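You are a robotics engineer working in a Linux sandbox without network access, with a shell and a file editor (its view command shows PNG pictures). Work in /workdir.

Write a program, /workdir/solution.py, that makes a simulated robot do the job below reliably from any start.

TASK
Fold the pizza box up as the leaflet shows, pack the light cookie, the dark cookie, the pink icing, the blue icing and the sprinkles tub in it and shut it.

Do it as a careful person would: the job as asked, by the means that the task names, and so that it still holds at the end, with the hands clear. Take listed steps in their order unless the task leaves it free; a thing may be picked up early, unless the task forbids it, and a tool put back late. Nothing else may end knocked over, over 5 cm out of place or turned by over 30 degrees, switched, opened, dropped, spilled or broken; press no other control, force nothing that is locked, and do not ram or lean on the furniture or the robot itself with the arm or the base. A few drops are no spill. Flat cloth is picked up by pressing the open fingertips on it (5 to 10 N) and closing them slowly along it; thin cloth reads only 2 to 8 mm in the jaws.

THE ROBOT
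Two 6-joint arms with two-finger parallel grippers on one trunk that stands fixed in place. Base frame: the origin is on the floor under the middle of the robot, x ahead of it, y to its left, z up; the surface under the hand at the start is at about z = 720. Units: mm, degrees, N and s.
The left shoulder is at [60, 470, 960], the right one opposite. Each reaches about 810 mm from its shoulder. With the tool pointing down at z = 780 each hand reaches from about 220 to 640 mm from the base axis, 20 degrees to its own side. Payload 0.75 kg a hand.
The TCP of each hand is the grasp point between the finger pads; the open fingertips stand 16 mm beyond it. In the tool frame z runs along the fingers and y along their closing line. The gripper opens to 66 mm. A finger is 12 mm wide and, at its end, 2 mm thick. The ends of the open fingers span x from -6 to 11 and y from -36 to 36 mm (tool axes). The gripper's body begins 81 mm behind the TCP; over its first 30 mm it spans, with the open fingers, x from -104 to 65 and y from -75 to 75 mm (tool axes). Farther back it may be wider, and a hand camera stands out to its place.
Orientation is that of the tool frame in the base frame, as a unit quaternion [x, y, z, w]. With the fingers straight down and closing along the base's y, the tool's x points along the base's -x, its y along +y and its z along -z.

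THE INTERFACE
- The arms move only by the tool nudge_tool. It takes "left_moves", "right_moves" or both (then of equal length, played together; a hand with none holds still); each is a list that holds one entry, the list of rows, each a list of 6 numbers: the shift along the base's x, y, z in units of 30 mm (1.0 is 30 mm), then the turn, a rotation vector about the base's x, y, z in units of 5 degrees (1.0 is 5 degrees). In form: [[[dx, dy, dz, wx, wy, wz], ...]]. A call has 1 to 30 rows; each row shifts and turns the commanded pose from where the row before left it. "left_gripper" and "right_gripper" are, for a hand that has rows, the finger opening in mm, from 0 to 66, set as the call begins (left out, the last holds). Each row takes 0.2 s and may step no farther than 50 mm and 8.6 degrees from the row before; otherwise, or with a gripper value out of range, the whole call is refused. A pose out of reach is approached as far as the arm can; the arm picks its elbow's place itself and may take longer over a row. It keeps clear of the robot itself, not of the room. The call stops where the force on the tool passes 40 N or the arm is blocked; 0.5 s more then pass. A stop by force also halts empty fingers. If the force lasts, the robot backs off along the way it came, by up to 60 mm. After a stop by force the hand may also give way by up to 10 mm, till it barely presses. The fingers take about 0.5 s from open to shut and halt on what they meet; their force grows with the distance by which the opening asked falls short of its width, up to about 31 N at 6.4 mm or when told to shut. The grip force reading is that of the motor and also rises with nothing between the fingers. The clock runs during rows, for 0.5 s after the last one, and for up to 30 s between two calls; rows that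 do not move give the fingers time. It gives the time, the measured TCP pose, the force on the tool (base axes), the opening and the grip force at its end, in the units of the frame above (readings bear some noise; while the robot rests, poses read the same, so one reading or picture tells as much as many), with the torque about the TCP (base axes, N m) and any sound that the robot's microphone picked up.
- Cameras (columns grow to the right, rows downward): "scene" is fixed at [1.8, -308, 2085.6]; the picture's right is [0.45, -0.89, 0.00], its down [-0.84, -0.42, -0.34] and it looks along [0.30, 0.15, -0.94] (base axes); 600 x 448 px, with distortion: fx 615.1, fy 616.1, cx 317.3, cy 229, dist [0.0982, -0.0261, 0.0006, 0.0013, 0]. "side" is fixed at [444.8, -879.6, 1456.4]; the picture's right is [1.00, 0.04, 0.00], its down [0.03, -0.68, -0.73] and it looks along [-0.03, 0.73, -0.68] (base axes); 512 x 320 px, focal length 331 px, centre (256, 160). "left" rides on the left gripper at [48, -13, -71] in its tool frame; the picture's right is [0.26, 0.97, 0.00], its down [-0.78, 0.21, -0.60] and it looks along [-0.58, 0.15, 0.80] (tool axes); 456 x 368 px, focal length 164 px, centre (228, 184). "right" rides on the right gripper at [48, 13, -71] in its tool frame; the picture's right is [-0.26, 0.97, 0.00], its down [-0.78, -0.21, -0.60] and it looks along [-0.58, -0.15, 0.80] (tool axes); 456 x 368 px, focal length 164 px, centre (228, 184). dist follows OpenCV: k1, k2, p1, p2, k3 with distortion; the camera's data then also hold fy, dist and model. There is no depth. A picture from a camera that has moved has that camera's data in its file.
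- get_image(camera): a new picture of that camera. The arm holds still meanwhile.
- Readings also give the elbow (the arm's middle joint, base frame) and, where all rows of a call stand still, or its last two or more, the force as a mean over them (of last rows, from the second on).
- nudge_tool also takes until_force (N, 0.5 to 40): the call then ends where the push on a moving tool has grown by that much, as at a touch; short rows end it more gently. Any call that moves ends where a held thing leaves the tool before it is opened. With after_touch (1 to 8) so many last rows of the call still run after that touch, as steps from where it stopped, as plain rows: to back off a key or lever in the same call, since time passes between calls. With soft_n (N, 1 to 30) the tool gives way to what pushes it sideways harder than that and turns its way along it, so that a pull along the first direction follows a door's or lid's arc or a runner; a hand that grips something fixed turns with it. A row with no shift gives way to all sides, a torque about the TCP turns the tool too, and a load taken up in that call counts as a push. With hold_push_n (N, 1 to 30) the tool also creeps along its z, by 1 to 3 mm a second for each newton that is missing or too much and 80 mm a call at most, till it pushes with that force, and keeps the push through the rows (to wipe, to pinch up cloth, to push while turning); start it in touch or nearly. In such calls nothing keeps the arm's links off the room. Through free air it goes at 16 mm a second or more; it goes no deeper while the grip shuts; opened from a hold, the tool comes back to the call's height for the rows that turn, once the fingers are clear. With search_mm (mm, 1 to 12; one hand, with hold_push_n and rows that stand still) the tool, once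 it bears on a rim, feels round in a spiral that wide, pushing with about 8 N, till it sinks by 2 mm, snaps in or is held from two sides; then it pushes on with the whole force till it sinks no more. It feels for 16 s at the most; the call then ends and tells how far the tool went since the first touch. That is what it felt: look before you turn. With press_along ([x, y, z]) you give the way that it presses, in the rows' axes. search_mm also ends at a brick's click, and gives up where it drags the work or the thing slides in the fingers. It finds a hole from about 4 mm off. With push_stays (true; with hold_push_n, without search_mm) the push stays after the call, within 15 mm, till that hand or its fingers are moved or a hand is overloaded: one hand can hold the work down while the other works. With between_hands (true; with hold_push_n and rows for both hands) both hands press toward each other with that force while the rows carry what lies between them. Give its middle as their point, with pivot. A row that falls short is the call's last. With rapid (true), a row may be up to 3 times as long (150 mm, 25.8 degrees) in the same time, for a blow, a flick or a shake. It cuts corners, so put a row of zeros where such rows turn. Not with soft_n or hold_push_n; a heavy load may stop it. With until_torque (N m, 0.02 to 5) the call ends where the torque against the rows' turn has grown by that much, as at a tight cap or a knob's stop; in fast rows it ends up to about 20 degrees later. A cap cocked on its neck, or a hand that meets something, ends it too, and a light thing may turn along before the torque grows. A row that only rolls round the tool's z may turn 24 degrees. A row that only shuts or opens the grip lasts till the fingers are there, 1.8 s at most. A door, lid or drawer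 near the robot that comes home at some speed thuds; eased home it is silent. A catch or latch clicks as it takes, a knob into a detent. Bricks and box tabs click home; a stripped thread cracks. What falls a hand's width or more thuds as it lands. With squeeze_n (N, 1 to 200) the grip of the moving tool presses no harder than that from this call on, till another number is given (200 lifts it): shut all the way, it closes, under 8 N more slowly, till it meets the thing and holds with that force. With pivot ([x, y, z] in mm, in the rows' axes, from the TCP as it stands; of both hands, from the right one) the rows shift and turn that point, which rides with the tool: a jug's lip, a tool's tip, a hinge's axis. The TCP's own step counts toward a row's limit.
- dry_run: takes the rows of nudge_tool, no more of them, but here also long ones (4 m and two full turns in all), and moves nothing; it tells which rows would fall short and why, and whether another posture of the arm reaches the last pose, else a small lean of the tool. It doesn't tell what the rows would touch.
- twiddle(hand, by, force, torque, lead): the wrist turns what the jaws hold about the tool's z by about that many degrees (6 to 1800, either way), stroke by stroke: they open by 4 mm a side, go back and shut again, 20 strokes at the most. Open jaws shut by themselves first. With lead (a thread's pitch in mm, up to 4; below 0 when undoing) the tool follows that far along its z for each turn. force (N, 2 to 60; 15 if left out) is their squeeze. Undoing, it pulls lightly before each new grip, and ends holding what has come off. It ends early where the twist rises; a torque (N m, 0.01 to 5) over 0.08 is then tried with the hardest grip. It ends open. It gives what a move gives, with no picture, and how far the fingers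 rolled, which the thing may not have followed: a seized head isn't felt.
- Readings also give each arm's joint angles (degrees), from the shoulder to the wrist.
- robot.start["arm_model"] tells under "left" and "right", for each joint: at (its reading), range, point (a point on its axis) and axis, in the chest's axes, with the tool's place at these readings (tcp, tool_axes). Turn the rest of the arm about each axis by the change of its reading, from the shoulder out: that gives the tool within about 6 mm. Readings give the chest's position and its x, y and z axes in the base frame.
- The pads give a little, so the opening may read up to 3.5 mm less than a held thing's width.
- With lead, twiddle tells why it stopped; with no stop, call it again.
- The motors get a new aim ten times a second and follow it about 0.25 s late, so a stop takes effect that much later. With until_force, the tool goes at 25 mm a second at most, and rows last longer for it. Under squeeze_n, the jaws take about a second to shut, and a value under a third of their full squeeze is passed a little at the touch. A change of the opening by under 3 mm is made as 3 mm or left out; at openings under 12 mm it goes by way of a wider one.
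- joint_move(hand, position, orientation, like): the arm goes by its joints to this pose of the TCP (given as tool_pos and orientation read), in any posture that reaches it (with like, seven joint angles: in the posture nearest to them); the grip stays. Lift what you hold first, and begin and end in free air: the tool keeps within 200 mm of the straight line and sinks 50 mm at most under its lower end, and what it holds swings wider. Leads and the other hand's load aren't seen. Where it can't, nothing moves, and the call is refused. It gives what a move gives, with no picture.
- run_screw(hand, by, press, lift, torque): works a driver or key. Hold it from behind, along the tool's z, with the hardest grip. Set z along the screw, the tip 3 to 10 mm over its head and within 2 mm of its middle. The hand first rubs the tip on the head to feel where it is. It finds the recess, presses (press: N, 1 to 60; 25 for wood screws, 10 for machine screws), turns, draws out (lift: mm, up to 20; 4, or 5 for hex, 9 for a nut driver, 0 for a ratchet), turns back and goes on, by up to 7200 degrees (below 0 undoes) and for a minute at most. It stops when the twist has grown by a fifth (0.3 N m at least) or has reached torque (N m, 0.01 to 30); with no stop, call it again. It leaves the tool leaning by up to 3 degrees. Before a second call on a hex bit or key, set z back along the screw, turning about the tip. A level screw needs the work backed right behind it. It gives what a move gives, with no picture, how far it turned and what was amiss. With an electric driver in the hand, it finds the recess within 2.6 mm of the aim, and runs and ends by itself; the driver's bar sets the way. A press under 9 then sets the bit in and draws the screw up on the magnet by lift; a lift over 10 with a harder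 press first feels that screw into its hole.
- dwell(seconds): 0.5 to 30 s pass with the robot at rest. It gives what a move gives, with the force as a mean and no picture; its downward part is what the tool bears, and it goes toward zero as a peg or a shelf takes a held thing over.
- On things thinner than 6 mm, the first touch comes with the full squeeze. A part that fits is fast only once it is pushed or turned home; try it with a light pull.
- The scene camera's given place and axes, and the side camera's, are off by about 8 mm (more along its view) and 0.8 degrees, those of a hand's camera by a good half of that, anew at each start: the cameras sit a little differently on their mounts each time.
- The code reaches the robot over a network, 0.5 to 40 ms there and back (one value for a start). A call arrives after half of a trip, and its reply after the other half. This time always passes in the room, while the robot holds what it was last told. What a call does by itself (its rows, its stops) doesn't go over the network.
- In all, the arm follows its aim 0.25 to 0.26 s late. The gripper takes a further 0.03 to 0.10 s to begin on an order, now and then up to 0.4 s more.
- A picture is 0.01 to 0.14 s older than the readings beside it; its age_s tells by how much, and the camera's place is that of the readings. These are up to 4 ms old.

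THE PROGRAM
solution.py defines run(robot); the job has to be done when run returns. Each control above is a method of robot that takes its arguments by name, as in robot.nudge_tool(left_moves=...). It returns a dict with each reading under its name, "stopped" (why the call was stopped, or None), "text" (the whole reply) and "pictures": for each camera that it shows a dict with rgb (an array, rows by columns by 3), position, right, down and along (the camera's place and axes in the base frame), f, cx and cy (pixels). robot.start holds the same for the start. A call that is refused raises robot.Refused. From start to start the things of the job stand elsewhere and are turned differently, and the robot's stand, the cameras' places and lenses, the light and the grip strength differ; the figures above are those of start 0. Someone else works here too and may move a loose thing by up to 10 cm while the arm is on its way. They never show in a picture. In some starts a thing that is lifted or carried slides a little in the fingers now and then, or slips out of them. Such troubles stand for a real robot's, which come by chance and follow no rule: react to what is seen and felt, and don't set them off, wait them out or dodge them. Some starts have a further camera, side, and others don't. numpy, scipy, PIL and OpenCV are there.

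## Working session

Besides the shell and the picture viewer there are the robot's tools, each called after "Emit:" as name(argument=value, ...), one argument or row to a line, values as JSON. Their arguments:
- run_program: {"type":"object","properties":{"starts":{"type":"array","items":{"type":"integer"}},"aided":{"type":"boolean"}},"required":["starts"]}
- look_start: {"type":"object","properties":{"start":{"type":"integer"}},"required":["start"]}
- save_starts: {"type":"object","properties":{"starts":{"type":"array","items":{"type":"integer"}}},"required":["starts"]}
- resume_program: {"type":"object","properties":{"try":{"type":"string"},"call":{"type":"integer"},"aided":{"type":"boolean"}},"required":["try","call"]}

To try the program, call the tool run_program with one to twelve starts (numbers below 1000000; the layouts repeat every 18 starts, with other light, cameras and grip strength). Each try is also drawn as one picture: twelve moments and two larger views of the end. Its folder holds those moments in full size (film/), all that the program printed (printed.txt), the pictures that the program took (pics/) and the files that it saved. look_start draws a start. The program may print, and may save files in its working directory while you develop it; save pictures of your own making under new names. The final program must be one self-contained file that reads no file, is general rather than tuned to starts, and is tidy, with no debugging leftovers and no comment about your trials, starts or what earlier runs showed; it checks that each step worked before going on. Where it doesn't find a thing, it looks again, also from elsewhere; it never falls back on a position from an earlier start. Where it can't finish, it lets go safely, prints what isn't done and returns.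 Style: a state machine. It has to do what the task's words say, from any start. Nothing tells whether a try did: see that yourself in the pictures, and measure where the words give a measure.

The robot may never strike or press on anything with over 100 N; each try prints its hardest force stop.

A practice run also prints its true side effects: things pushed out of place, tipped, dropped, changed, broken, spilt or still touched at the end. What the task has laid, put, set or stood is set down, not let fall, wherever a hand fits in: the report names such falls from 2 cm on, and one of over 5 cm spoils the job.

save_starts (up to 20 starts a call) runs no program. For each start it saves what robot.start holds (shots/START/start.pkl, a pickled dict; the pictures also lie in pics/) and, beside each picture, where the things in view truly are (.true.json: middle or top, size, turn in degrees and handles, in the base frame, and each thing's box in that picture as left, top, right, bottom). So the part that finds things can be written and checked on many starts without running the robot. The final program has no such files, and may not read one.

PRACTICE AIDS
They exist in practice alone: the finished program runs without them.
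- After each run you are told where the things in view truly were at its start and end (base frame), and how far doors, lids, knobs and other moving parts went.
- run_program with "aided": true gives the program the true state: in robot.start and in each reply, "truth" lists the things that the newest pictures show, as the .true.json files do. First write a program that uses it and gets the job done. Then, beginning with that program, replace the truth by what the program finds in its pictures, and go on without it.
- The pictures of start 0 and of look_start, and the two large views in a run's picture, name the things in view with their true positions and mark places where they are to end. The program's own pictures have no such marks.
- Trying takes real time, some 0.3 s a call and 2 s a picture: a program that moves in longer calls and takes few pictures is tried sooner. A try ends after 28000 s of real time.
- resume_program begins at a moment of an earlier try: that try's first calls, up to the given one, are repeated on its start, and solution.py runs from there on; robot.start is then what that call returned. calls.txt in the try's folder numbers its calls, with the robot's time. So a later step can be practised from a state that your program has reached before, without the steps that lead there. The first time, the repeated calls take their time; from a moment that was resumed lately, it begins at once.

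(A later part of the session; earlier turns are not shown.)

```bash
cd /workdir && cat src/f_folding.py
```

```text
# ---------------------------------------------------------------------------------------- folding
# A crease keeps about two thirds of an angle at which it has been held, so each is bent well past its aim.

SET_TIME = 8
FLIPS = (1, -1)
LOCKED = {'front': 90, 'ridge': 84, 'inner': 96, ('ear', NEAR, FRONT): 90, ('ear', FAR, FRONT): 90}
SPRUNG = [{'front': 52, 'ridge': 45, 'inner': 65, ('ear', NEAR, FRONT): 88, ('ear', FAR, FRONT): 88},
          {'front': 52, 'ridge': 57, 'inner': 25}]


def styles(*tilts):
    return [(tilt, flip) for tilt in tilts for flip in FLIPS]


def kept(angle):
    """Where a crease comes to rest after it was held at this angle."""
    return .645 * (angle - 12)


def stroke(crease, style):
    """The poses that turn a side wall about its crease, held across its width."""
    return [crease.hand(crease.at(23, -1, lean), lean, *style) for lean in range(1, 47, 3)]


class Folder(Bench):
    """The right hand's work on the card. Each action starts from what was last seen."""

    def __init__(self, robot):
        super().__init__(robot)
        self.firm, self.tabs, self.level = set(), 0, False

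    def moved(self, pose, place, share=1):
        """Where a pose that is fixed to the card goes as the card is carried to a place (x, y, yaw)."""
        shift = share * (place - self.box.values[:3])
        R = turn(shift[2] * Z)
        return self.box.middle + shift * (1, 1, 0) + R @ (pose[0] - self.box.middle), R @ pose[1]

    def carry(self, place):
        shift = place - self.box.values[:3]
        count = int(max(np.hypot(*shift[:2]) / 15, abs(shift[2]) / 3)) + 2
        self.right.follow([self.moved(self.right.aim, place, (k + 1) / count) for k in range(count)])
        self.box = self.box.placed(*place)

    def move_blank(self, place):
        """Slides the flat blank under the open fingertips, by the end that is farther from where it belongs."""
        def plan(y, heading, lean):
            pose = self.box.at(0, y, 2), turn(heading * Z) @ turn(lean * Y) @ DOWN
            return [shifted(pose, 50 * Z), pose, self.moved(pose, place, .5), shifted(self.moved(pose, place), 50 * Z)]

        arm, goal = self.right, self.box.placed(*place)
        ends = sorted((y for y in (-80, 0, 120, 240) if self.box.at(0, y, 0)[0] > 290),
                      key=lambda y: -np.linalg.norm(goal.at(0, y, 0) - self.box.at(0, y, 0)))
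        _, (above, on, *_) = arm.easiest(plan, [(y, heading, lean) for y in ends[:1] or [-120]
                                                for lean in (0, -20) for heading in (0, 45, -45)])
        self.approach(arm, above, 66)
        arm.line(on, step=15)
        arm.bear(-15 * Z)
        self.carry(place)
        arm.shift(50 * Z, push=0 * Z)

    def move_box(self, place):
        """Slides the box by a side wall."""
        def plan(along, lean, side, *style):
            crease = self.box.crease(('side', side), along)
            pose = crease.hand(crease.at(1, 20), lean, *style)
            return [drawn_back(pose, 60), pose, drawn_back(self.moved(pose, place), 60), self.moved(pose, place)]

        arm = self.right
        walls = [side for side in (FAR, NEAR) if self.box['side', side] > 70]
        grips = [(along, lean, side, *style) for along, lean in ((0, 0), (-55, 0), (0, 14), (-55, 14))
                 for style in styles(0, 15, -15) for side in walls]
        _, (above, grip, out, _) = arm.easiest(plan, grips, lambda poses: min(map(self.body_room, poses[:2])) > 0, enough=8)
        self.approach(arm, above, 30)
        arm.line(grip)
        self.take_card()
        self.carry(place)
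        arm.grip(30)
        arm.line(out)

    def move_card(self, place):
        with suppress(Unreachable):
            return self.move_box(place)
        if self.box['front'] > 80:
            raise Unreachable('the right hand finds no wall to slide the box by')
        self.move_blank(place)

    def take_card(self):
        """Shuts the right hand on the faces of the card."""
        self.right.grip(0, rows=3)
        if not 1 < self.right.gap < 7:
            raise Trouble('the fingers missed the card')

    def set_on(self, crease, style, middle, push):
        """Brings the open fingertips down astride a side wall or an ear."""
        arm = self.right
        arm.line(crease.hand(crease.at(middle, 7), -2, *style))
        arm.settle()
        arm.line(crease.hand(crease.at(middle, 0), -2, *style), push=-push * Z)

    def start_side(self, side):
        """Levers a flat side wall up a little by its front ear, gripped across its width.

        One fingertip slides over the card into the slit beside the ear. It sticks there, so in the end it is
        prised out while the other one holds the ear down.
        """
        arm, crease = self.right, self.box.crease(('side', side), -118)

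        def plan(*style):
            return [crease.hand(crease.at(23, up), lean, *style) for up, lean in ((55, -2), (-1.5, 0), (4, -12))] + stroke(crease, style)

        style, (above, on, heel, *bend) = arm.easiest(plan, styles(10, -10))
        self.approach(arm, above, 60)
        self.expect(*({('side', side): rest} for rest in (22, 0, 44, 75)))
        self.set_on(crease, style, 23.5, 6)
        with suppress(Slipped):
            arm.grip(34, squeeze=12)
            for push in np.arange(4.5, -4, -1.5):
                if arm.gap > 43:
                    arm.follow([arm.aim] * 3, push=-push * Z)
            if 39 < arm.gap < 46:
                arm.line(on, push=-7 * Z)
                arm.grip(0, rows=3)
                arm.follow(bend, push=-2 * Z)
                arm.hold(SET_TIME)
        arm.grip(47)
        with suppress(Slipped):
            arm.grip(26)
        arm.line(heel, push=-4 * Z)
        arm.line(above, push=0 * Z)

    def lift_side(self, side):
        """Levers a raised side wall up farther, squeezed between its edge and the corner of its crease."""
        arm, crease, angle = self.right, self.box.crease(('side', side)), self.box['side', side]
        middle = 23.5 * cos_sin(angle)[0]

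        def plan(*style):
            return [crease.hand(crease.at(middle, up), -2, *style) for up in (60, 0)] + stroke(crease, style)

        style, (above, _, *bend) = arm.easiest(plan, styles(0, 12, -12, 22, -22))
        self.approach(arm, above, 66)
        self.expect(*({('side', side): rest} for rest in (44 if angle < 33 else 75, 75, 44, angle)))
        self.set_on(crease, style, middle, 9)
        with suppress(Slipped):
            arm.grip(0, rows=3, squeeze=12)
        with suppress(Slipped):
            arm.follow(bend, push=-6 * Z, gap=0 if arm.gap < 25 else None)
            arm.hold(SET_TIME)
            arm.follow(bend[:2:-1], push=0 * Z)
        arm.grip(50)
        arm.line(above)

    def stand_side(self, side):
        """Takes a side wall that nearly stands by its top and bends it hard inward."""
        arm, crease, angle = self.right, self.box.crease(('side', side)), self.box['side', side]
        tip = crease.at(34, 0, angle)
        aside = ((tip - crease.at(0, 34, -12)) @ crease.out) * crease.out

        def plan(*style):
            around = crease.hand(tip, -12, *style)
            return [shifted(around, 55 * Z), around] + [crease.hand(crease.at(0, 34, lean) + aside, lean, *style)
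                                                        for lean in np.linspace(-12, 56, 14)]

        _, (above, around, *bend) = arm.easiest(plan, styles(0, 12, -12, 22, -22))
        self.approach(arm, above, 30)
        self.expect(*({('side', side): rest, ('ear', side, FRONT): ears, ('ear', side, BACK): ears}
                      for rest, ears in ((87, -10), (83, 0))))
        arm.line(around)
        arm.line(bend[0], gap=0)
        self.take_card()
        arm.follow(bend[1:], push=-9 * Z)
        arm.hold(SET_TIME + 2)
        self.firm.add(side)
        arm.follow(bend[:1:-1], push=0 * Z)
        arm.grip(30, rows=3)
        arm.shift(60 * Z)

    def fold_ear(self, side, end):
        """Turns an ear in. The hand lifts that end of the box a little, so that the far end bears on the table and stays put."""
        arm, name = self.right, ('ear', side, end)
        crease = Crease(self.box.at(side * HALF_WIDTH, end * 93.3, 26), end * self.box.axes[:, 1], -side * self.box.axes[:, 0])
        start, top = self.box[name] if self.box[name] > 15 else min(self.box[name], -8), 153

        def pose(angle, flip, raised=1):
            lean = (np.interp(angle, (0, 15, 60), (0, .03, .05)) * crease.ray(angle)
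                    + np.interp(angle, (15, 45), (0, .08)) * crease.out)
            return (crease.at(44, 0, angle) + raised * (2 if angle < 14 else 5) * Z,
                    tool_axes(flip * crease.ray(angle + 90), raised * lean - Z))

        def sweep(first, last, flip):
            return [pose(angle, flip) for angle in np.linspace(first, last, int(abs(last - first) / 6) + 2)]

        (flip,), (grip, *bend) = arm.easiest(lambda flip: [pose(start, flip, 0)] + sweep(start, top, flip), [(1,), (-1,)])
        self.approach(arm, shifted(grip, 55 * Z), 30)
        arm.line(grip)
        self.take_card()
        self.expect({('side', side): self.box['side', side], name: kept(top)})
        for k in range(0, len(bend), 7):
            arm.follow(bend[k:k + 7])
            if abs(self.strayed()[2]) > 16:
                raise Trouble('the box turns with its ear')
        arm.hold(SET_TIME)
        arm.follow(sweep(top, kept(top) + 6, flip))
        arm.grip(30)
        arm.shift(60 * Z)

    def tip_over(self, end):
        """Starts the front or back crease by tipping the box over it, held by an ear."""
        arm, name = self.right, 'back' if end == BACK else 'front'

        def plan(side, *style):
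            crease = self.box.crease(name, side * 60)
            return [crease.hand(crease.at(-3.2, 19, lean), lean, *style) for lean in np.linspace(0, -50, 14)]

        arm_styles = [(side, *style) for side in (NEAR, FAR) for style in styles(0, 12, -12)]
        _, poses = arm.easiest(plan, arm_styles)
        self.approach(arm, shifted(poses[0], 60 * Z), 30)
        arm.line(poses[0])
        self.take_card()
        self.expect({name: 20 if end == BACK else 25})
        arm.press(-9 * Z)
        arm.follow(poses)
        arm.hold(SET_TIME)
        arm.follow(poses[::-1])
        arm.grip(20)
        arm.shift(70 * Z, push=0 * Z)

    def raise_front(self):
        """Slides the fingers along the half-raised front flap and stands it up."""
        arm, crease = self.right, self.box.crease('front')

        def plan(*style):
            grip = crease.hand(crease.at(29, 19), -55, *style)
            outside = shifted(grip, 75 * (crease.ray(self.box['front'] + 2) - (grip[1][:, 2] @ crease.axis) * crease.axis))
            bend = [crease.hand(crease.at(0, 33, lean), lean, *style) for lean in np.linspace(-55, 0, 14)]
            return [drawn_back(bend[4], 80), outside, grip] + bend

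        _, (away, outside, grip, *bend) = arm.easiest(plan, styles(0, 12, -12, 22, -22, 30, -30))
        self.approach(arm, outside, 40)
        arm.line(grip)
        self.take_card()
        self.expect({'front': 51})
        arm.follow(bend, push=-3 * Z)
        arm.hold(SET_TIME)
        arm.follow(bend[:3:-1], push=0 * Z)
        arm.grip(20)
        arm.line(away)

    def inner_wall(self, front, ridge, inner, out, off=0):
        """A point of the inner front wall with the creases at these angles, and off its outer face."""
        crease = self.box.with_angles({'front': front, 'ridge': ridge}).crease('inner')
        return crease.at(out, -off, inner)

    def roll_front(self):
        """Bends the front flap's upper half over into the box."""
        arm, crease = self.right, self.box.crease('front')
        start = vec(self.box['front'], self.box['ridge'], self.box['inner'])

        def held(share, *style):
            angles = start + (vec(90, 32.5, 32.5) - start) * share
            return crease.hand(self.inner_wall(*angles, 32) - 15 * share * crease.out, angles.sum() - 90, *style)

        def bent(fold, lean, gap, tilt, flip):
            tip, R = crease.hand(self.inner_wall(90, fold / 2, fold / 2, 32, 1.5) - 15 * crease.out, lean, tilt, flip)
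            return tip - flip * R[:, 1] * gap / 2, R

        def plan(*style):
            poses = [held(share, *style) for share in np.linspace(0, 1, 28)]
            return [drawn_back(poses[0], 45)] + poses

        style, (outside, *bend) = arm.easiest(plan, styles(0, 12, -12, 22, -22, 30, -30))
        self.approach(arm, outside, 34)
        arm.line(bend[0])
        self.take_card()
        self.expect({'front': 52, 'ridge': 58, 'inner': 18})
        arm.follow(bend[1:7], push=-9 * Z)
        arm.follow(bend[7:])
        for fold, lean, gap in ((75, 60, 10), (88, 55, 17), (100, 48, 24), (112, 40, 30), (125, 30, 30), (138, 22, 30),
                                (150, 15, 30)):
            arm.line(bent(fold, lean, gap, *style), swing=3, push=-6 * Z, gap=gap)
        arm.hold(SET_TIME)
        arm.follow([bent(fold, 15, 30, *style) for fold in np.linspace(150, 90, 7)], push=0 * Z)
        arm.shift(50 * Z)

    def astride(self, angles, out, lean, gap, tilt, flip):
        """The pose with one fingertip on the inner front wall and the other outside the box."""
        tip, R = self.box.crease('front').hand(self.inner_wall(*angles, out, HALF_THICKNESS), lean, tilt, flip)
        return tip + flip * R[:, 1] * gap / 2, R

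    def lock_front(self):
        """Stands the front wall up by its rolled top and squeezes the inner wall down against it."""
        arm, crease = self.right, self.box.crease('front')
        start = vec(self.box['front'], self.box['ridge'], self.box['inner'])

        def plan(*style):
            return [self.astride(start + (vec(90, 95, 15) - start) * k, 35, 15 * k - 20, 64, *style)
                    for k in np.linspace(0, 1, 16)]

        style, poses = arm.easiest(plan, styles(0, 12, -12))
        self.approach(arm, shifted(poses[0], 45 * Z + 8 * crease.out), 64)
        self.expect(*SPRUNG)
        arm.line(poses[0])
        arm.follow(poses[1:6], push=-5 * Z)
        arm.follow(poses[6:])
        arm.clicks, held_up = 0, 0.
        for inner in (20, 29, 38, 46, 54, 62, 70, 78, 78, 78, 78):
            gap = (crease.origin - self.inner_wall(90, 92, inner, 38, HALF_THICKNESS)) @ crease.out + HALF_THICKNESS
            pose = self.astride((90, 92, inner), 38, 0, gap, *style)
            with suppress(Slipped):
                arm.line(shifted(pose, held_up * Z), push=-4 * Z, gap=gap)
            held_up = max(0, arm.pose[0][2] - pose[0][2] - 5)
            if inner == 78 and not held_up:
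                break
        self.rock_tabs()

    def seat_tabs(self):
        """Takes the front wall again when it stands with only one tab home."""
        arm, crease = self.right, self.box.crease('front')
        _, (above, around) = arm.easiest(lambda *style: [crease.hand(crease.at(-3.3, z), 0, *style) for z in (75, 13)],
                                         styles(0, 12, -12))
        self.approach(arm, above, 44)
        self.expect(LOCKED, *SPRUNG)
        arm.line(around)
        arm.clicks = 0
        self.rock_tabs()

    def work_down(self, tip, R):
        """Squeezes and rocks an inner wall that an ear holds up until it gives, then slides down along it."""
        arm, crease = self.right, self.box.crease('front')
        for lean in (0, 6, 12, 16, 8, 16, 8, 16, 8, 16):
            with suppress(Slipped):
                arm.line((tip, turn(lean * crease.axis) @ R), swing=3, push=-10 * Z, gap=0)
            if arm.gap < 11:
                break
        if 5 < arm.gap < 11:
            arm.line((tip, R), push=0 * Z)
            arm.grip(14)
            arm.line((crease.at(-3.3, 11), R), step=6)

    def rock_tabs(self):
        """Shuts the fingers on the doubled front wall and rocks it until both tabs have clicked."""
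        arm, crease = self.right, self.box.crease('front')

        def middle():
            return arm.pose[0] + ((crease.origin - arm.pose[0]) @ crease.out - 3.3) * crease.out

        R = arm.pose[1]
        if arm.pose[0][2] > TABLE + 28:
            self.work_down(middle(), R)
        tip = middle()
        for rise in (1, 3, 5, 8):
            with suppress(Slipped):
                arm.line((tip + rise * Z, R), push=0 * Z, gap=0)
            arm.grip(0)
            if arm.gap < 11:
                break
        tip = arm.pose[0]
        for lean in (3, 6, 9, 12, 15, 6, -4, 6, 12, 18):
            if self.tabs + arm.clicks < 2 and arm.gap > 5:
                arm.line((tip, turn(lean * crease.axis) @ R), swing=3, push=-5 * Z)
        self.tabs += arm.clicks
        if self.tabs:
            self.expect(LOCKED, *SPRUNG * (self.tabs < 2))
        arm.grip(40)
        arm.line((tip + 55 * Z, R), push=0 * Z)

    def level_ridge(self):
        """Presses the front wall's ridge down level."""
        arm, crease = self.right, self.box.crease('front')
        _, (above, on) = arm.easiest(lambda *style: [crease.hand(crease.at(-3, z), 0, *style) for z in (85, 50)], styles(0))
        self.approach(arm, above, 0)
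        arm.line(on, step=12)
        arm.press(-16 * Z)
        arm.line(above, push=0 * Z)
        self.box, self.level = self.box.with_angles(LOCKED), True
        self.expect({})

    def fold_wing(self, side):
        """Lifts the lid by the front end of a wing and twists that wing over, while the left hand holds the box."""
        arm, name, slope = self.right, ('wing', side), self.box.slope
        start, top, level, steep = self.box[name], 160, max(slope, 27), 55

        def pose(slope, angle, slant, flip, back=0):
            box = self.box.sloped(slope)
            crease, along = box.crease(name, 292), box.crease('flap').out
            cos, sin = cos_sin(slant)
            return (crease.at(32, 0, angle) + back * along,
                    tool_axes(flip * crease.ray(angle + 90), -cos * along - sin * crease.ray(angle)))

        def plan(*style):
            lifted = pose(level, start, *style)
            return ([pose(level, kept(top), *style, 60), (pose(slope, start, *style, 55)[0], lifted[1]),
                     (pose(slope, start, *style)[0], lifted[1]), lifted]
                    + [pose(angle, start, *style) for angle in np.linspace(level, steep, 7)]
                    + [pose(steep, angle, *style) for angle in np.linspace(start, top, 25)])

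        style, (away, outside, around, lifted, *bend) = arm.easiest(plan, styles(30, 34, 38))
        self.pin()
        self.approach(arm, outside, 34)
        arm.line(around)
        arm.line(lifted if start < 45 else around, gap=8)
        self.take_card()
        self.expect({'back': 17, 'lid': -2, 'flap': -10, name: 90}, {'back': 27})
        arm.follow(bend[:7], push=-4 * self.box.sloped(steep).crease('flap').out)
        arm.follow(bend[7:])
        arm.hold(SET_TIME + 2)
        arm.follow([pose(steep + (level - steep) * k, top + (kept(top) - top) * k, *style) for k in np.linspace(0, 1, 12)], push=0 * Z)
        arm.grip(30)
        arm.line(away)
        self.unpin()

    def fold_flap(self):
        """Bends the lid's flap only so far that it stays springy, for its spring holds the lid shut."""
        arm, top = self.right, 118
        first = vec(self.box['back'], self.box['lid'], max(self.box['flap'], 0) + 4)
        bent, last = vec(min(self.box.slope, 20) - 4, 0, top), vec(*first[:2], kept(top))

        def pose(angles, flip):
            crease = self.box.with_angles(dict(zip(('back', 'lid'), angles))).crease('flap')
            return crease.hand(crease.at(24, 0, angles[2]), angles[2] - 90, 0, flip)

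        def plan(flip):
            bend = [pose(angles, flip) for angles in np.linspace(first, bent, 20)]
            return [drawn_back(pose(last, flip), 60), drawn_back(bend[0], 50)] + bend

        (flip,), (away, outside, *bend) = arm.easiest(plan, [(1,), (-1,)])
        self.pin()
        self.approach(arm, outside, 50)
        arm.line(bend[0])
        self.take_card()
        self.expect({'back': first[0], 'lid': first[1], 'flap': 68})
        arm.follow(bend[1:])
        arm.hold(SET_TIME + 2)
        arm.follow([pose(angles, flip) for angles in np.linspace(bent, last, 14)])
        arm.grip(36)
        arm.line(away)
        self.unpin()
```

```bash
cd /workdir && cat src/h_states.py src/e_bench.py
```

```text
# ---------------------------------------------------------------------------------------- the state machine
# Where the right arm best reaches each piece of work: the box's x, y and yaw.

FOR_SIDES, FOR_FRONT = vec(405, -325, 162), vec(412, -385, 187)
FOR_WING, FOR_FLAP = {FAR: vec(365, -222, 167), NEAR: vec(405, -205, 190)}, vec(402, -205, 187)
FOR_PACKING, FOR_HANDOVER, FOR_LID = vec(365, -30, 183), vec(390, -260, 183), vec(370, -150, 183)
ASIDE = vec((0, 0, 0), (15, -15, 6), (-15, -15, -6), (-15, 15, 6), (15, 15, -6))


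class Job(Shutter):
    """Each state looks at its part of the job. It acts on it and comes again, or hands on to the next state."""
    TRIES = {'survey': 10, 'sides': 44, 'ears': 32, 'front_wall': 24, 'back_wall': 12, 'wings': 20, 'flap': 12,
             'packing': 50, 'lid': 20}

    def __init__(self, robot):
        super().__init__(robot)
        self.state, self.visits, self.goes, self.misses = 'survey', Counter(), Counter(), Counter()

    def run(self):
        while self.state != 'done':
            self.visits[self.state] += 1
            if self.visits[self.state] > self.TRIES[self.state]:
                self.give_up()
                return
            self.step()

    def step(self):
        try:
            if self.stale:
                self.look()
            self.state = getattr(self, self.state)() or self.state
        except (Trouble, self.robot.Refused) as trouble:
            print(f'{self.state}: {trouble}')
            self.visits[self.state] += 2
            self.troubles += 1
            if self.state != 'survey':
                self.doubt()
            self.let_go()

    def let_go(self):
        """Frees both hands after trouble."""
        for arm in (self.right, self.left):
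            for move in (lambda: self.put_back(arm), lambda: arm.grip(min(arm.gap + 22 * (arm.gap > .8), 66), rows=3),
                         lambda: arm.line(drawn_back(arm.aim, 50), push=0 * Z), lambda: self.park(arm)):
                try:
                    if np.linalg.norm(arm.aim[0] - PARKED[arm.hand][0]) > 40:
                        move()
                except (Trouble, self.robot.Refused):
                    arm.resume()

    def give_up(self):
        self.let_go()
        states = list(self.TRIES)
        print('Not done:', ', '.join(states[states.index(self.state):]))

    def clear_of_tray(self, place):
        return place - Y * max(0, self.box.placed(*place).points()[:, 1].max() + 10 - self.tray[:, 1].min())

    def work(self, place, action, *args):
        """Does an action if the card is in reach and about at this place; else slides it there, or a little aside."""
        task, off = (action, *args), self.clear_of_tray(place) - self.box.values[:3]
        if np.hypot(*off[:2]) < 40 and abs(off[2]) < 12:
            try:
                action(*args)
                self.goes[task] += 1
                return
            except Unreachable:
                place = place + ASIDE[self.misses[task] % len(ASIDE)]
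                self.misses[task] += 1
        self.move_card(self.clear_of_tray(place))

    def survey(self):
        """Finds the blank and calibrates both arms and the cameras on it."""
        self.rig.values[:] = 0
        for arm in (self.left, self.right):
            arm.jump(PARKED[arm.hand])
        views = [self.view('scene')]
        self.box = find_blank(views[0])
        for arm, count in ((self.right, 13), (self.left, 9)):
            for pose in self.stations(arm, count + self.troubles):
                self.travel(arm, pose)
                views.append(self.view(arm.hand))
            self.park(arm)
        if abs(find_blank(self.view('scene')).values - self.box.values).max() > 2:
            raise Trouble('the blank has been moved')
        self.box, good = calibrate(self.box, views)
        if len(good) < .75 * len(views):
            raise Trouble('the views of the blank disagree')
        self.tray = find_tray(views[0])
        self.feel_fingers()
        return 'sides'

    def tries(self, *task):
        return self.goes[task] + self.misses[task] // 2

    def sides(self):
        for side in (NEAR, FAR):
            angle = self.box['side', side]
            if angle < 63:
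                return self.work(FOR_SIDES, self.lift_side if angle > 13 else self.start_side, side)
            if side not in self.firm or angle < (85, 84, 83, 81, 78)[min(self.tries(self.stand_side, side), 4)]:
                return self.work(FOR_SIDES, self.stand_side, side)
        return 'ears'

    def ears(self):
        for ear in EARS:
            if self.box[ear] < (83 if self.tries(self.fold_ear, *ear[1:]) < 3 else 70):
                return self.work(FOR_FRONT, self.fold_ear, *ear[1:])
        return 'front_wall'

    def front_wall(self):
        front, fold = self.box['front'], self.box['ridge'] + self.box['inner']
        if self.tabs > 1 or (front > 80 and fold > 150):
            if self.tabs < 2 and self.tries(self.seat_tabs) < 3:
                self.work(FOR_FRONT, self.seat_tabs)
            elif not self.level:
                self.work(FOR_FRONT, self.level_ridge)
            else:
                return 'back_wall'
        elif fold > 45:
            self.tabs = 0
            self.work(FOR_FRONT, self.lock_front)
        elif front > 40:
            self.work(FOR_FRONT, self.roll_front)
        elif front > 15:
            self.work(FOR_FRONT, self.raise_front)
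        else:
            self.work(FOR_FRONT, self.tip_over, FRONT)

    def back_wall(self):
        if self.box.slope > 12:
            return 'wings'
        self.work(FOR_FRONT, self.tip_over, BACK)

    def wings(self):
        low = [side for side in (FAR, NEAR) if self.box['wing', side] < 76]
        if not low:
            return 'flap'
        self.work(FOR_WING[low[0]], self.fold_wing, low[0])

    def flap(self):
        if self.box['flap'] > 50:
            return 'packing'
        self.work(FOR_FLAP, self.fold_flap)

    def packing(self):
        self.find_things()
        loose = [thing for thing in THINGS if not self.packed(thing)]
        if not loose and not self.fallen:
            return 'lid'
        thing = self.lifted if self.fallen or self.lifted in loose else loose[0]
        self.work(FOR_PACKING if self.tray[:, 1].min() > 32 else FOR_HANDOVER, self.pack, thing)

    def lid(self):
        if self.box['back'] + self.box['lid'] < 165:
            if self.box['flap'] < 56 and self.tries(self.fold_flap) < self.tries(self.shut_lid) + 2:
                self.work(FOR_FLAP, self.fold_flap)
            else:
                self.work(FOR_LID, self.shut_lid)
        elif self.things_show():
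            self.expect(AJAR)
        elif not self.pressed:
            self.press_lid()
        else:
            return 'done'


def run(robot):
    Job(robot).run()
# ---------------------------------------------------------------------------------------- looking and getting about

PARKED = {'left': (vec(350, 330, 985), DOWN), 'right': (vec(400, -680, 950), DOWN)}


def gazing(target, R, distance):
    """The pose from which the hand's camera sees a target, clear of the fingers, at this distance."""
    return target - R @ (vec(44, 0, -87) + distance * unit(vec(-.15, 0, 1))), R


class Bench:
    """The two arms, the cameras and what is known of the card."""

    def __init__(self, robot):
        self.robot, self.rig = robot, Rig(robot.start)
        self.left, self.right = (Arm(robot, hand, self.rig.values[Rig.FAULT[hand]]) for hand in ('left', 'right'))
        self.box = Box.flat(400, -250, 180)
        self.stale, self.unsure, self.outcomes, self.trust = False, [], [{}], 99
        self.troubles, self.tray = 0, None

    def view(self, camera):
        arm = {'left': self.left, 'right': self.right}.get(camera)
        if arm:
            arm.grip(66, rows=1)
        return View(self.rig, camera, self.robot.get_image(camera=camera)['pictures'][camera], arm and arm.joints)

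    def room(self, pose):
        """How far the hand would be from the card and from whatever is low on the table."""
        balls = hull(pose)
        to_card = np.linalg.norm(balls[:, None] - self.box.points(), axis=2).min(1)
        return (np.minimum(to_card, balls[:, 2] - TABLE - 25) - HULL[:, 3]).min()

    def body_room(self, pose):
        """How far the hand's body, without its fingers, would be from the card."""
        return (np.linalg.norm(hull(pose)[2:, None] - self.box.points(), axis=2).min(1) - HULL[2:, 3]).min()

    def travel(self, arm, pose):
        """Takes an empty hand to a pose in free air, over the top of the card."""
        here = arm.aim
        needed = min(20, self.room(here) - 3, self.room(pose) - 3)
        for rise, fall in sorted(grid(*[np.arange(0, 161, 40)] * 2), key=sum):
            start, end = shifted(here, rise * Z), shifted(pose, fall * Z)
            if min(arm.margin(start) + 99 * (rise == 0), arm.margin(end)) < -3:
                continue
            way = np.linspace(arm.joints_at(start) if rise else arm.q, arm.joints_at(end), 16)
            if min(self.room(arm.pose_at(q)) for q in way) > needed:
                break
        else:
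            raise Trouble(f'the {arm.hand} hand finds no free way')
        if rise:
            arm.line(start, step=45)
        try:
            arm.jump(end)
        except self.robot.Refused:
            for q in way[3::4]:
                arm.jump(arm.pose_at(q))
        if fall:
            arm.line(pose, step=45)

    def park(self, arm):
        self.travel(arm, PARKED[arm.hand])

    def stations(self, arm, count):
        """A short tour of widely different postures from which the hand's camera sees the flat blank."""
        poses = []
        for y, distance, heading, tilt, way in grid((-130, 60, 250), (200, 290), np.arange(0, 360, 45), (0, 25, 45),
                                                    np.arange(0, 360, 60)):
            pose = gazing(self.box.at(0, y, 0), turn(tilt * vec(*cos_sin(way), 0)) @ turn(heading * Z) @ DOWN, distance)
            if arm.margin(pose) > 10 and self.room(pose) > 40 and (hull(pose)[:, 0] + HULL[:, 3]).max() < 600:
                poses.append(pose)
        q = np.array([arm.joints_at(pose) for pose in poses]) * vec(3, 2, 2, 1, 2, .7)
        chosen = [np.linalg.norm(q - q.mean(0), axis=1).argmin()]
        while len(chosen) < count:
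            chosen.append(np.linalg.norm(q[:, None] - q[chosen], axis=2).min(1).argmax())
        tour = [chosen.pop(0)]
        while chosen:
            tour.append(chosen.pop(np.linalg.norm(q[chosen] - q[tour[-1]], axis=1).argmin()))
        return [poses[k] for k in tour]

    def feel_fingers(self):
        """Finds the right hand's true length by touching the blank, away from the shoulder, where the arm yields enough."""
        def plan(x, y, heading):
            return [(vec(x, y, TABLE + z), turn(heading * Z) @ DOWN) for z in (70, 12)]

        arm, heights = self.right, []
        arm.grip(0)
        places = np.array([self.box.at(x, y, 0)[:2] for x, y in grid((0, 60, -60), (-120, -40, 40, 120, 220))])
        places = places[places[:, 0] > 290]
        for reach in (430, 370):
            order = abs(np.linalg.norm(places - SHOULDER[arm.hand][:2], axis=1) - reach).argsort()
            _, (above, near) = arm.easiest(plan, [(*places[k], heading) for k in order[:3] for heading in (0, 45, -45)])
            self.travel(arm, above)
            arm.line(near)
            for depth in (11, 13, 15, 17):
                arm.line(shifted(near, -depth * Z), step=5)
                if arm.pose[0][2] > arm.aim[0][2] + 4:
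                    break
            heights.append(arm.pose[0][2] - TABLE - 2 * HALF_THICKNESS)
            arm.line(above)
        arm.longer += np.mean(heights)
        self.stale = True

    def look(self):
        """Finds the card anew; where creases have been worked on, the right hand's camera looks from two ends."""
        arm, views = self.right, []
        lid_work = any(BLANK.carries[BLANK.names.index('back'), BLANK.names.index(name)] for name in self.unsure)
        x = 50 * np.mean([name[1] for name in self.unsure if isinstance(name, tuple)] or [0])
        y = 170 if lid_work and self.box.slope < 70 else 0
        for tilt in ((30, -30), (15, -38), (38, -15))[self.troubles % 3] if self.unsure else ():
            def plan(lean, heading):
                R = turn(tilt * self.box.axes[:, 0]) @ turn((self.box.yaw + 180 + heading) * Z) @ turn(lean * Y) @ DOWN
                return [gazing(self.box.at(x, y, 25 + y / 4), R, 270)]
            self.travel(arm, arm.easiest(plan, grid((0, -15, 15), (0, 25, -25)), enough=10)[1][0])
            views.append(self.view('right'))
        self.park(arm)
        views.insert(0, self.view('scene'))
        guesses = np.unique([self.box.with_angles(angles).values for angles in [{}] + self.outcomes * bool(self.unsure)], axis=0)
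        box = max((track(Box(guess), views, self.unsure, self.trust) for guess in guesses), key=lambda box: support(box, views))
        if agreement(box, views) < .5:
            self.unsure = BLANK.names[1:]
            raise Trouble('the card is not to be seen as expected')
        self.box, self.stale, self.unsure = box, False, []

    def expect(self, *outcomes):
        """Notes how an action on some creases should leave them, and how else it may turn out."""
        self.box, self.outcomes = self.box.with_angles(outcomes[0]), list(outcomes)
        self.doubt(99)

    def doubt(self, trust=6):
        """Has the next look go into the creases that were last worked on, with this much trust in their outcome."""
        self.unsure = [name for name in BLANK.names if name in self.outcomes[0] or name in self.unsure]
        self.stale, self.trust = True, trust

    def strayed(self):
        """How far the scene shows the card from where it is taken to be, in x, y and yaw."""
        return (track(self.box, [self.view('scene')]).values - self.box.values)[:3]

    def approach(self, arm, pose, gap):
        """Goes to the pose from which an action begins, and makes sure that the card has not been moved."""
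        arm.grip(gap, rows=1)
        self.travel(arm, pose)
        self.stale = True
        if np.linalg.norm(self.strayed() * (1, 1, 2)) > 5:
            raise Trouble('the card has been moved')

    def pin(self):
        """The left hand holds the box down by the ridge of its front wall."""
        def plan(pitch, roll, x, heading):
            pointing = self.box.axes @ turn(heading * Z) @ vec(0, *cos_sin(-pitch))
            on = self.box.at(x, -92, 50), tool_axes(np.cross(pointing, Z), pointing) @ turn(roll * Z)
            return [shifted(on, 45 * Z), on]

        arm = self.left
        _, (above, on) = arm.easiest(plan, grid((52, 45), (0, 90, -90), (0, 30, 60), (10, -10, 30, -30)))
        self.approach(arm, above, 0)
        arm.line(on, step=15)
        arm.press(-10 * Z)

    def unpin(self):
        self.left.shift(45 * Z, push=0 * Z)
        self.park(self.left)
```

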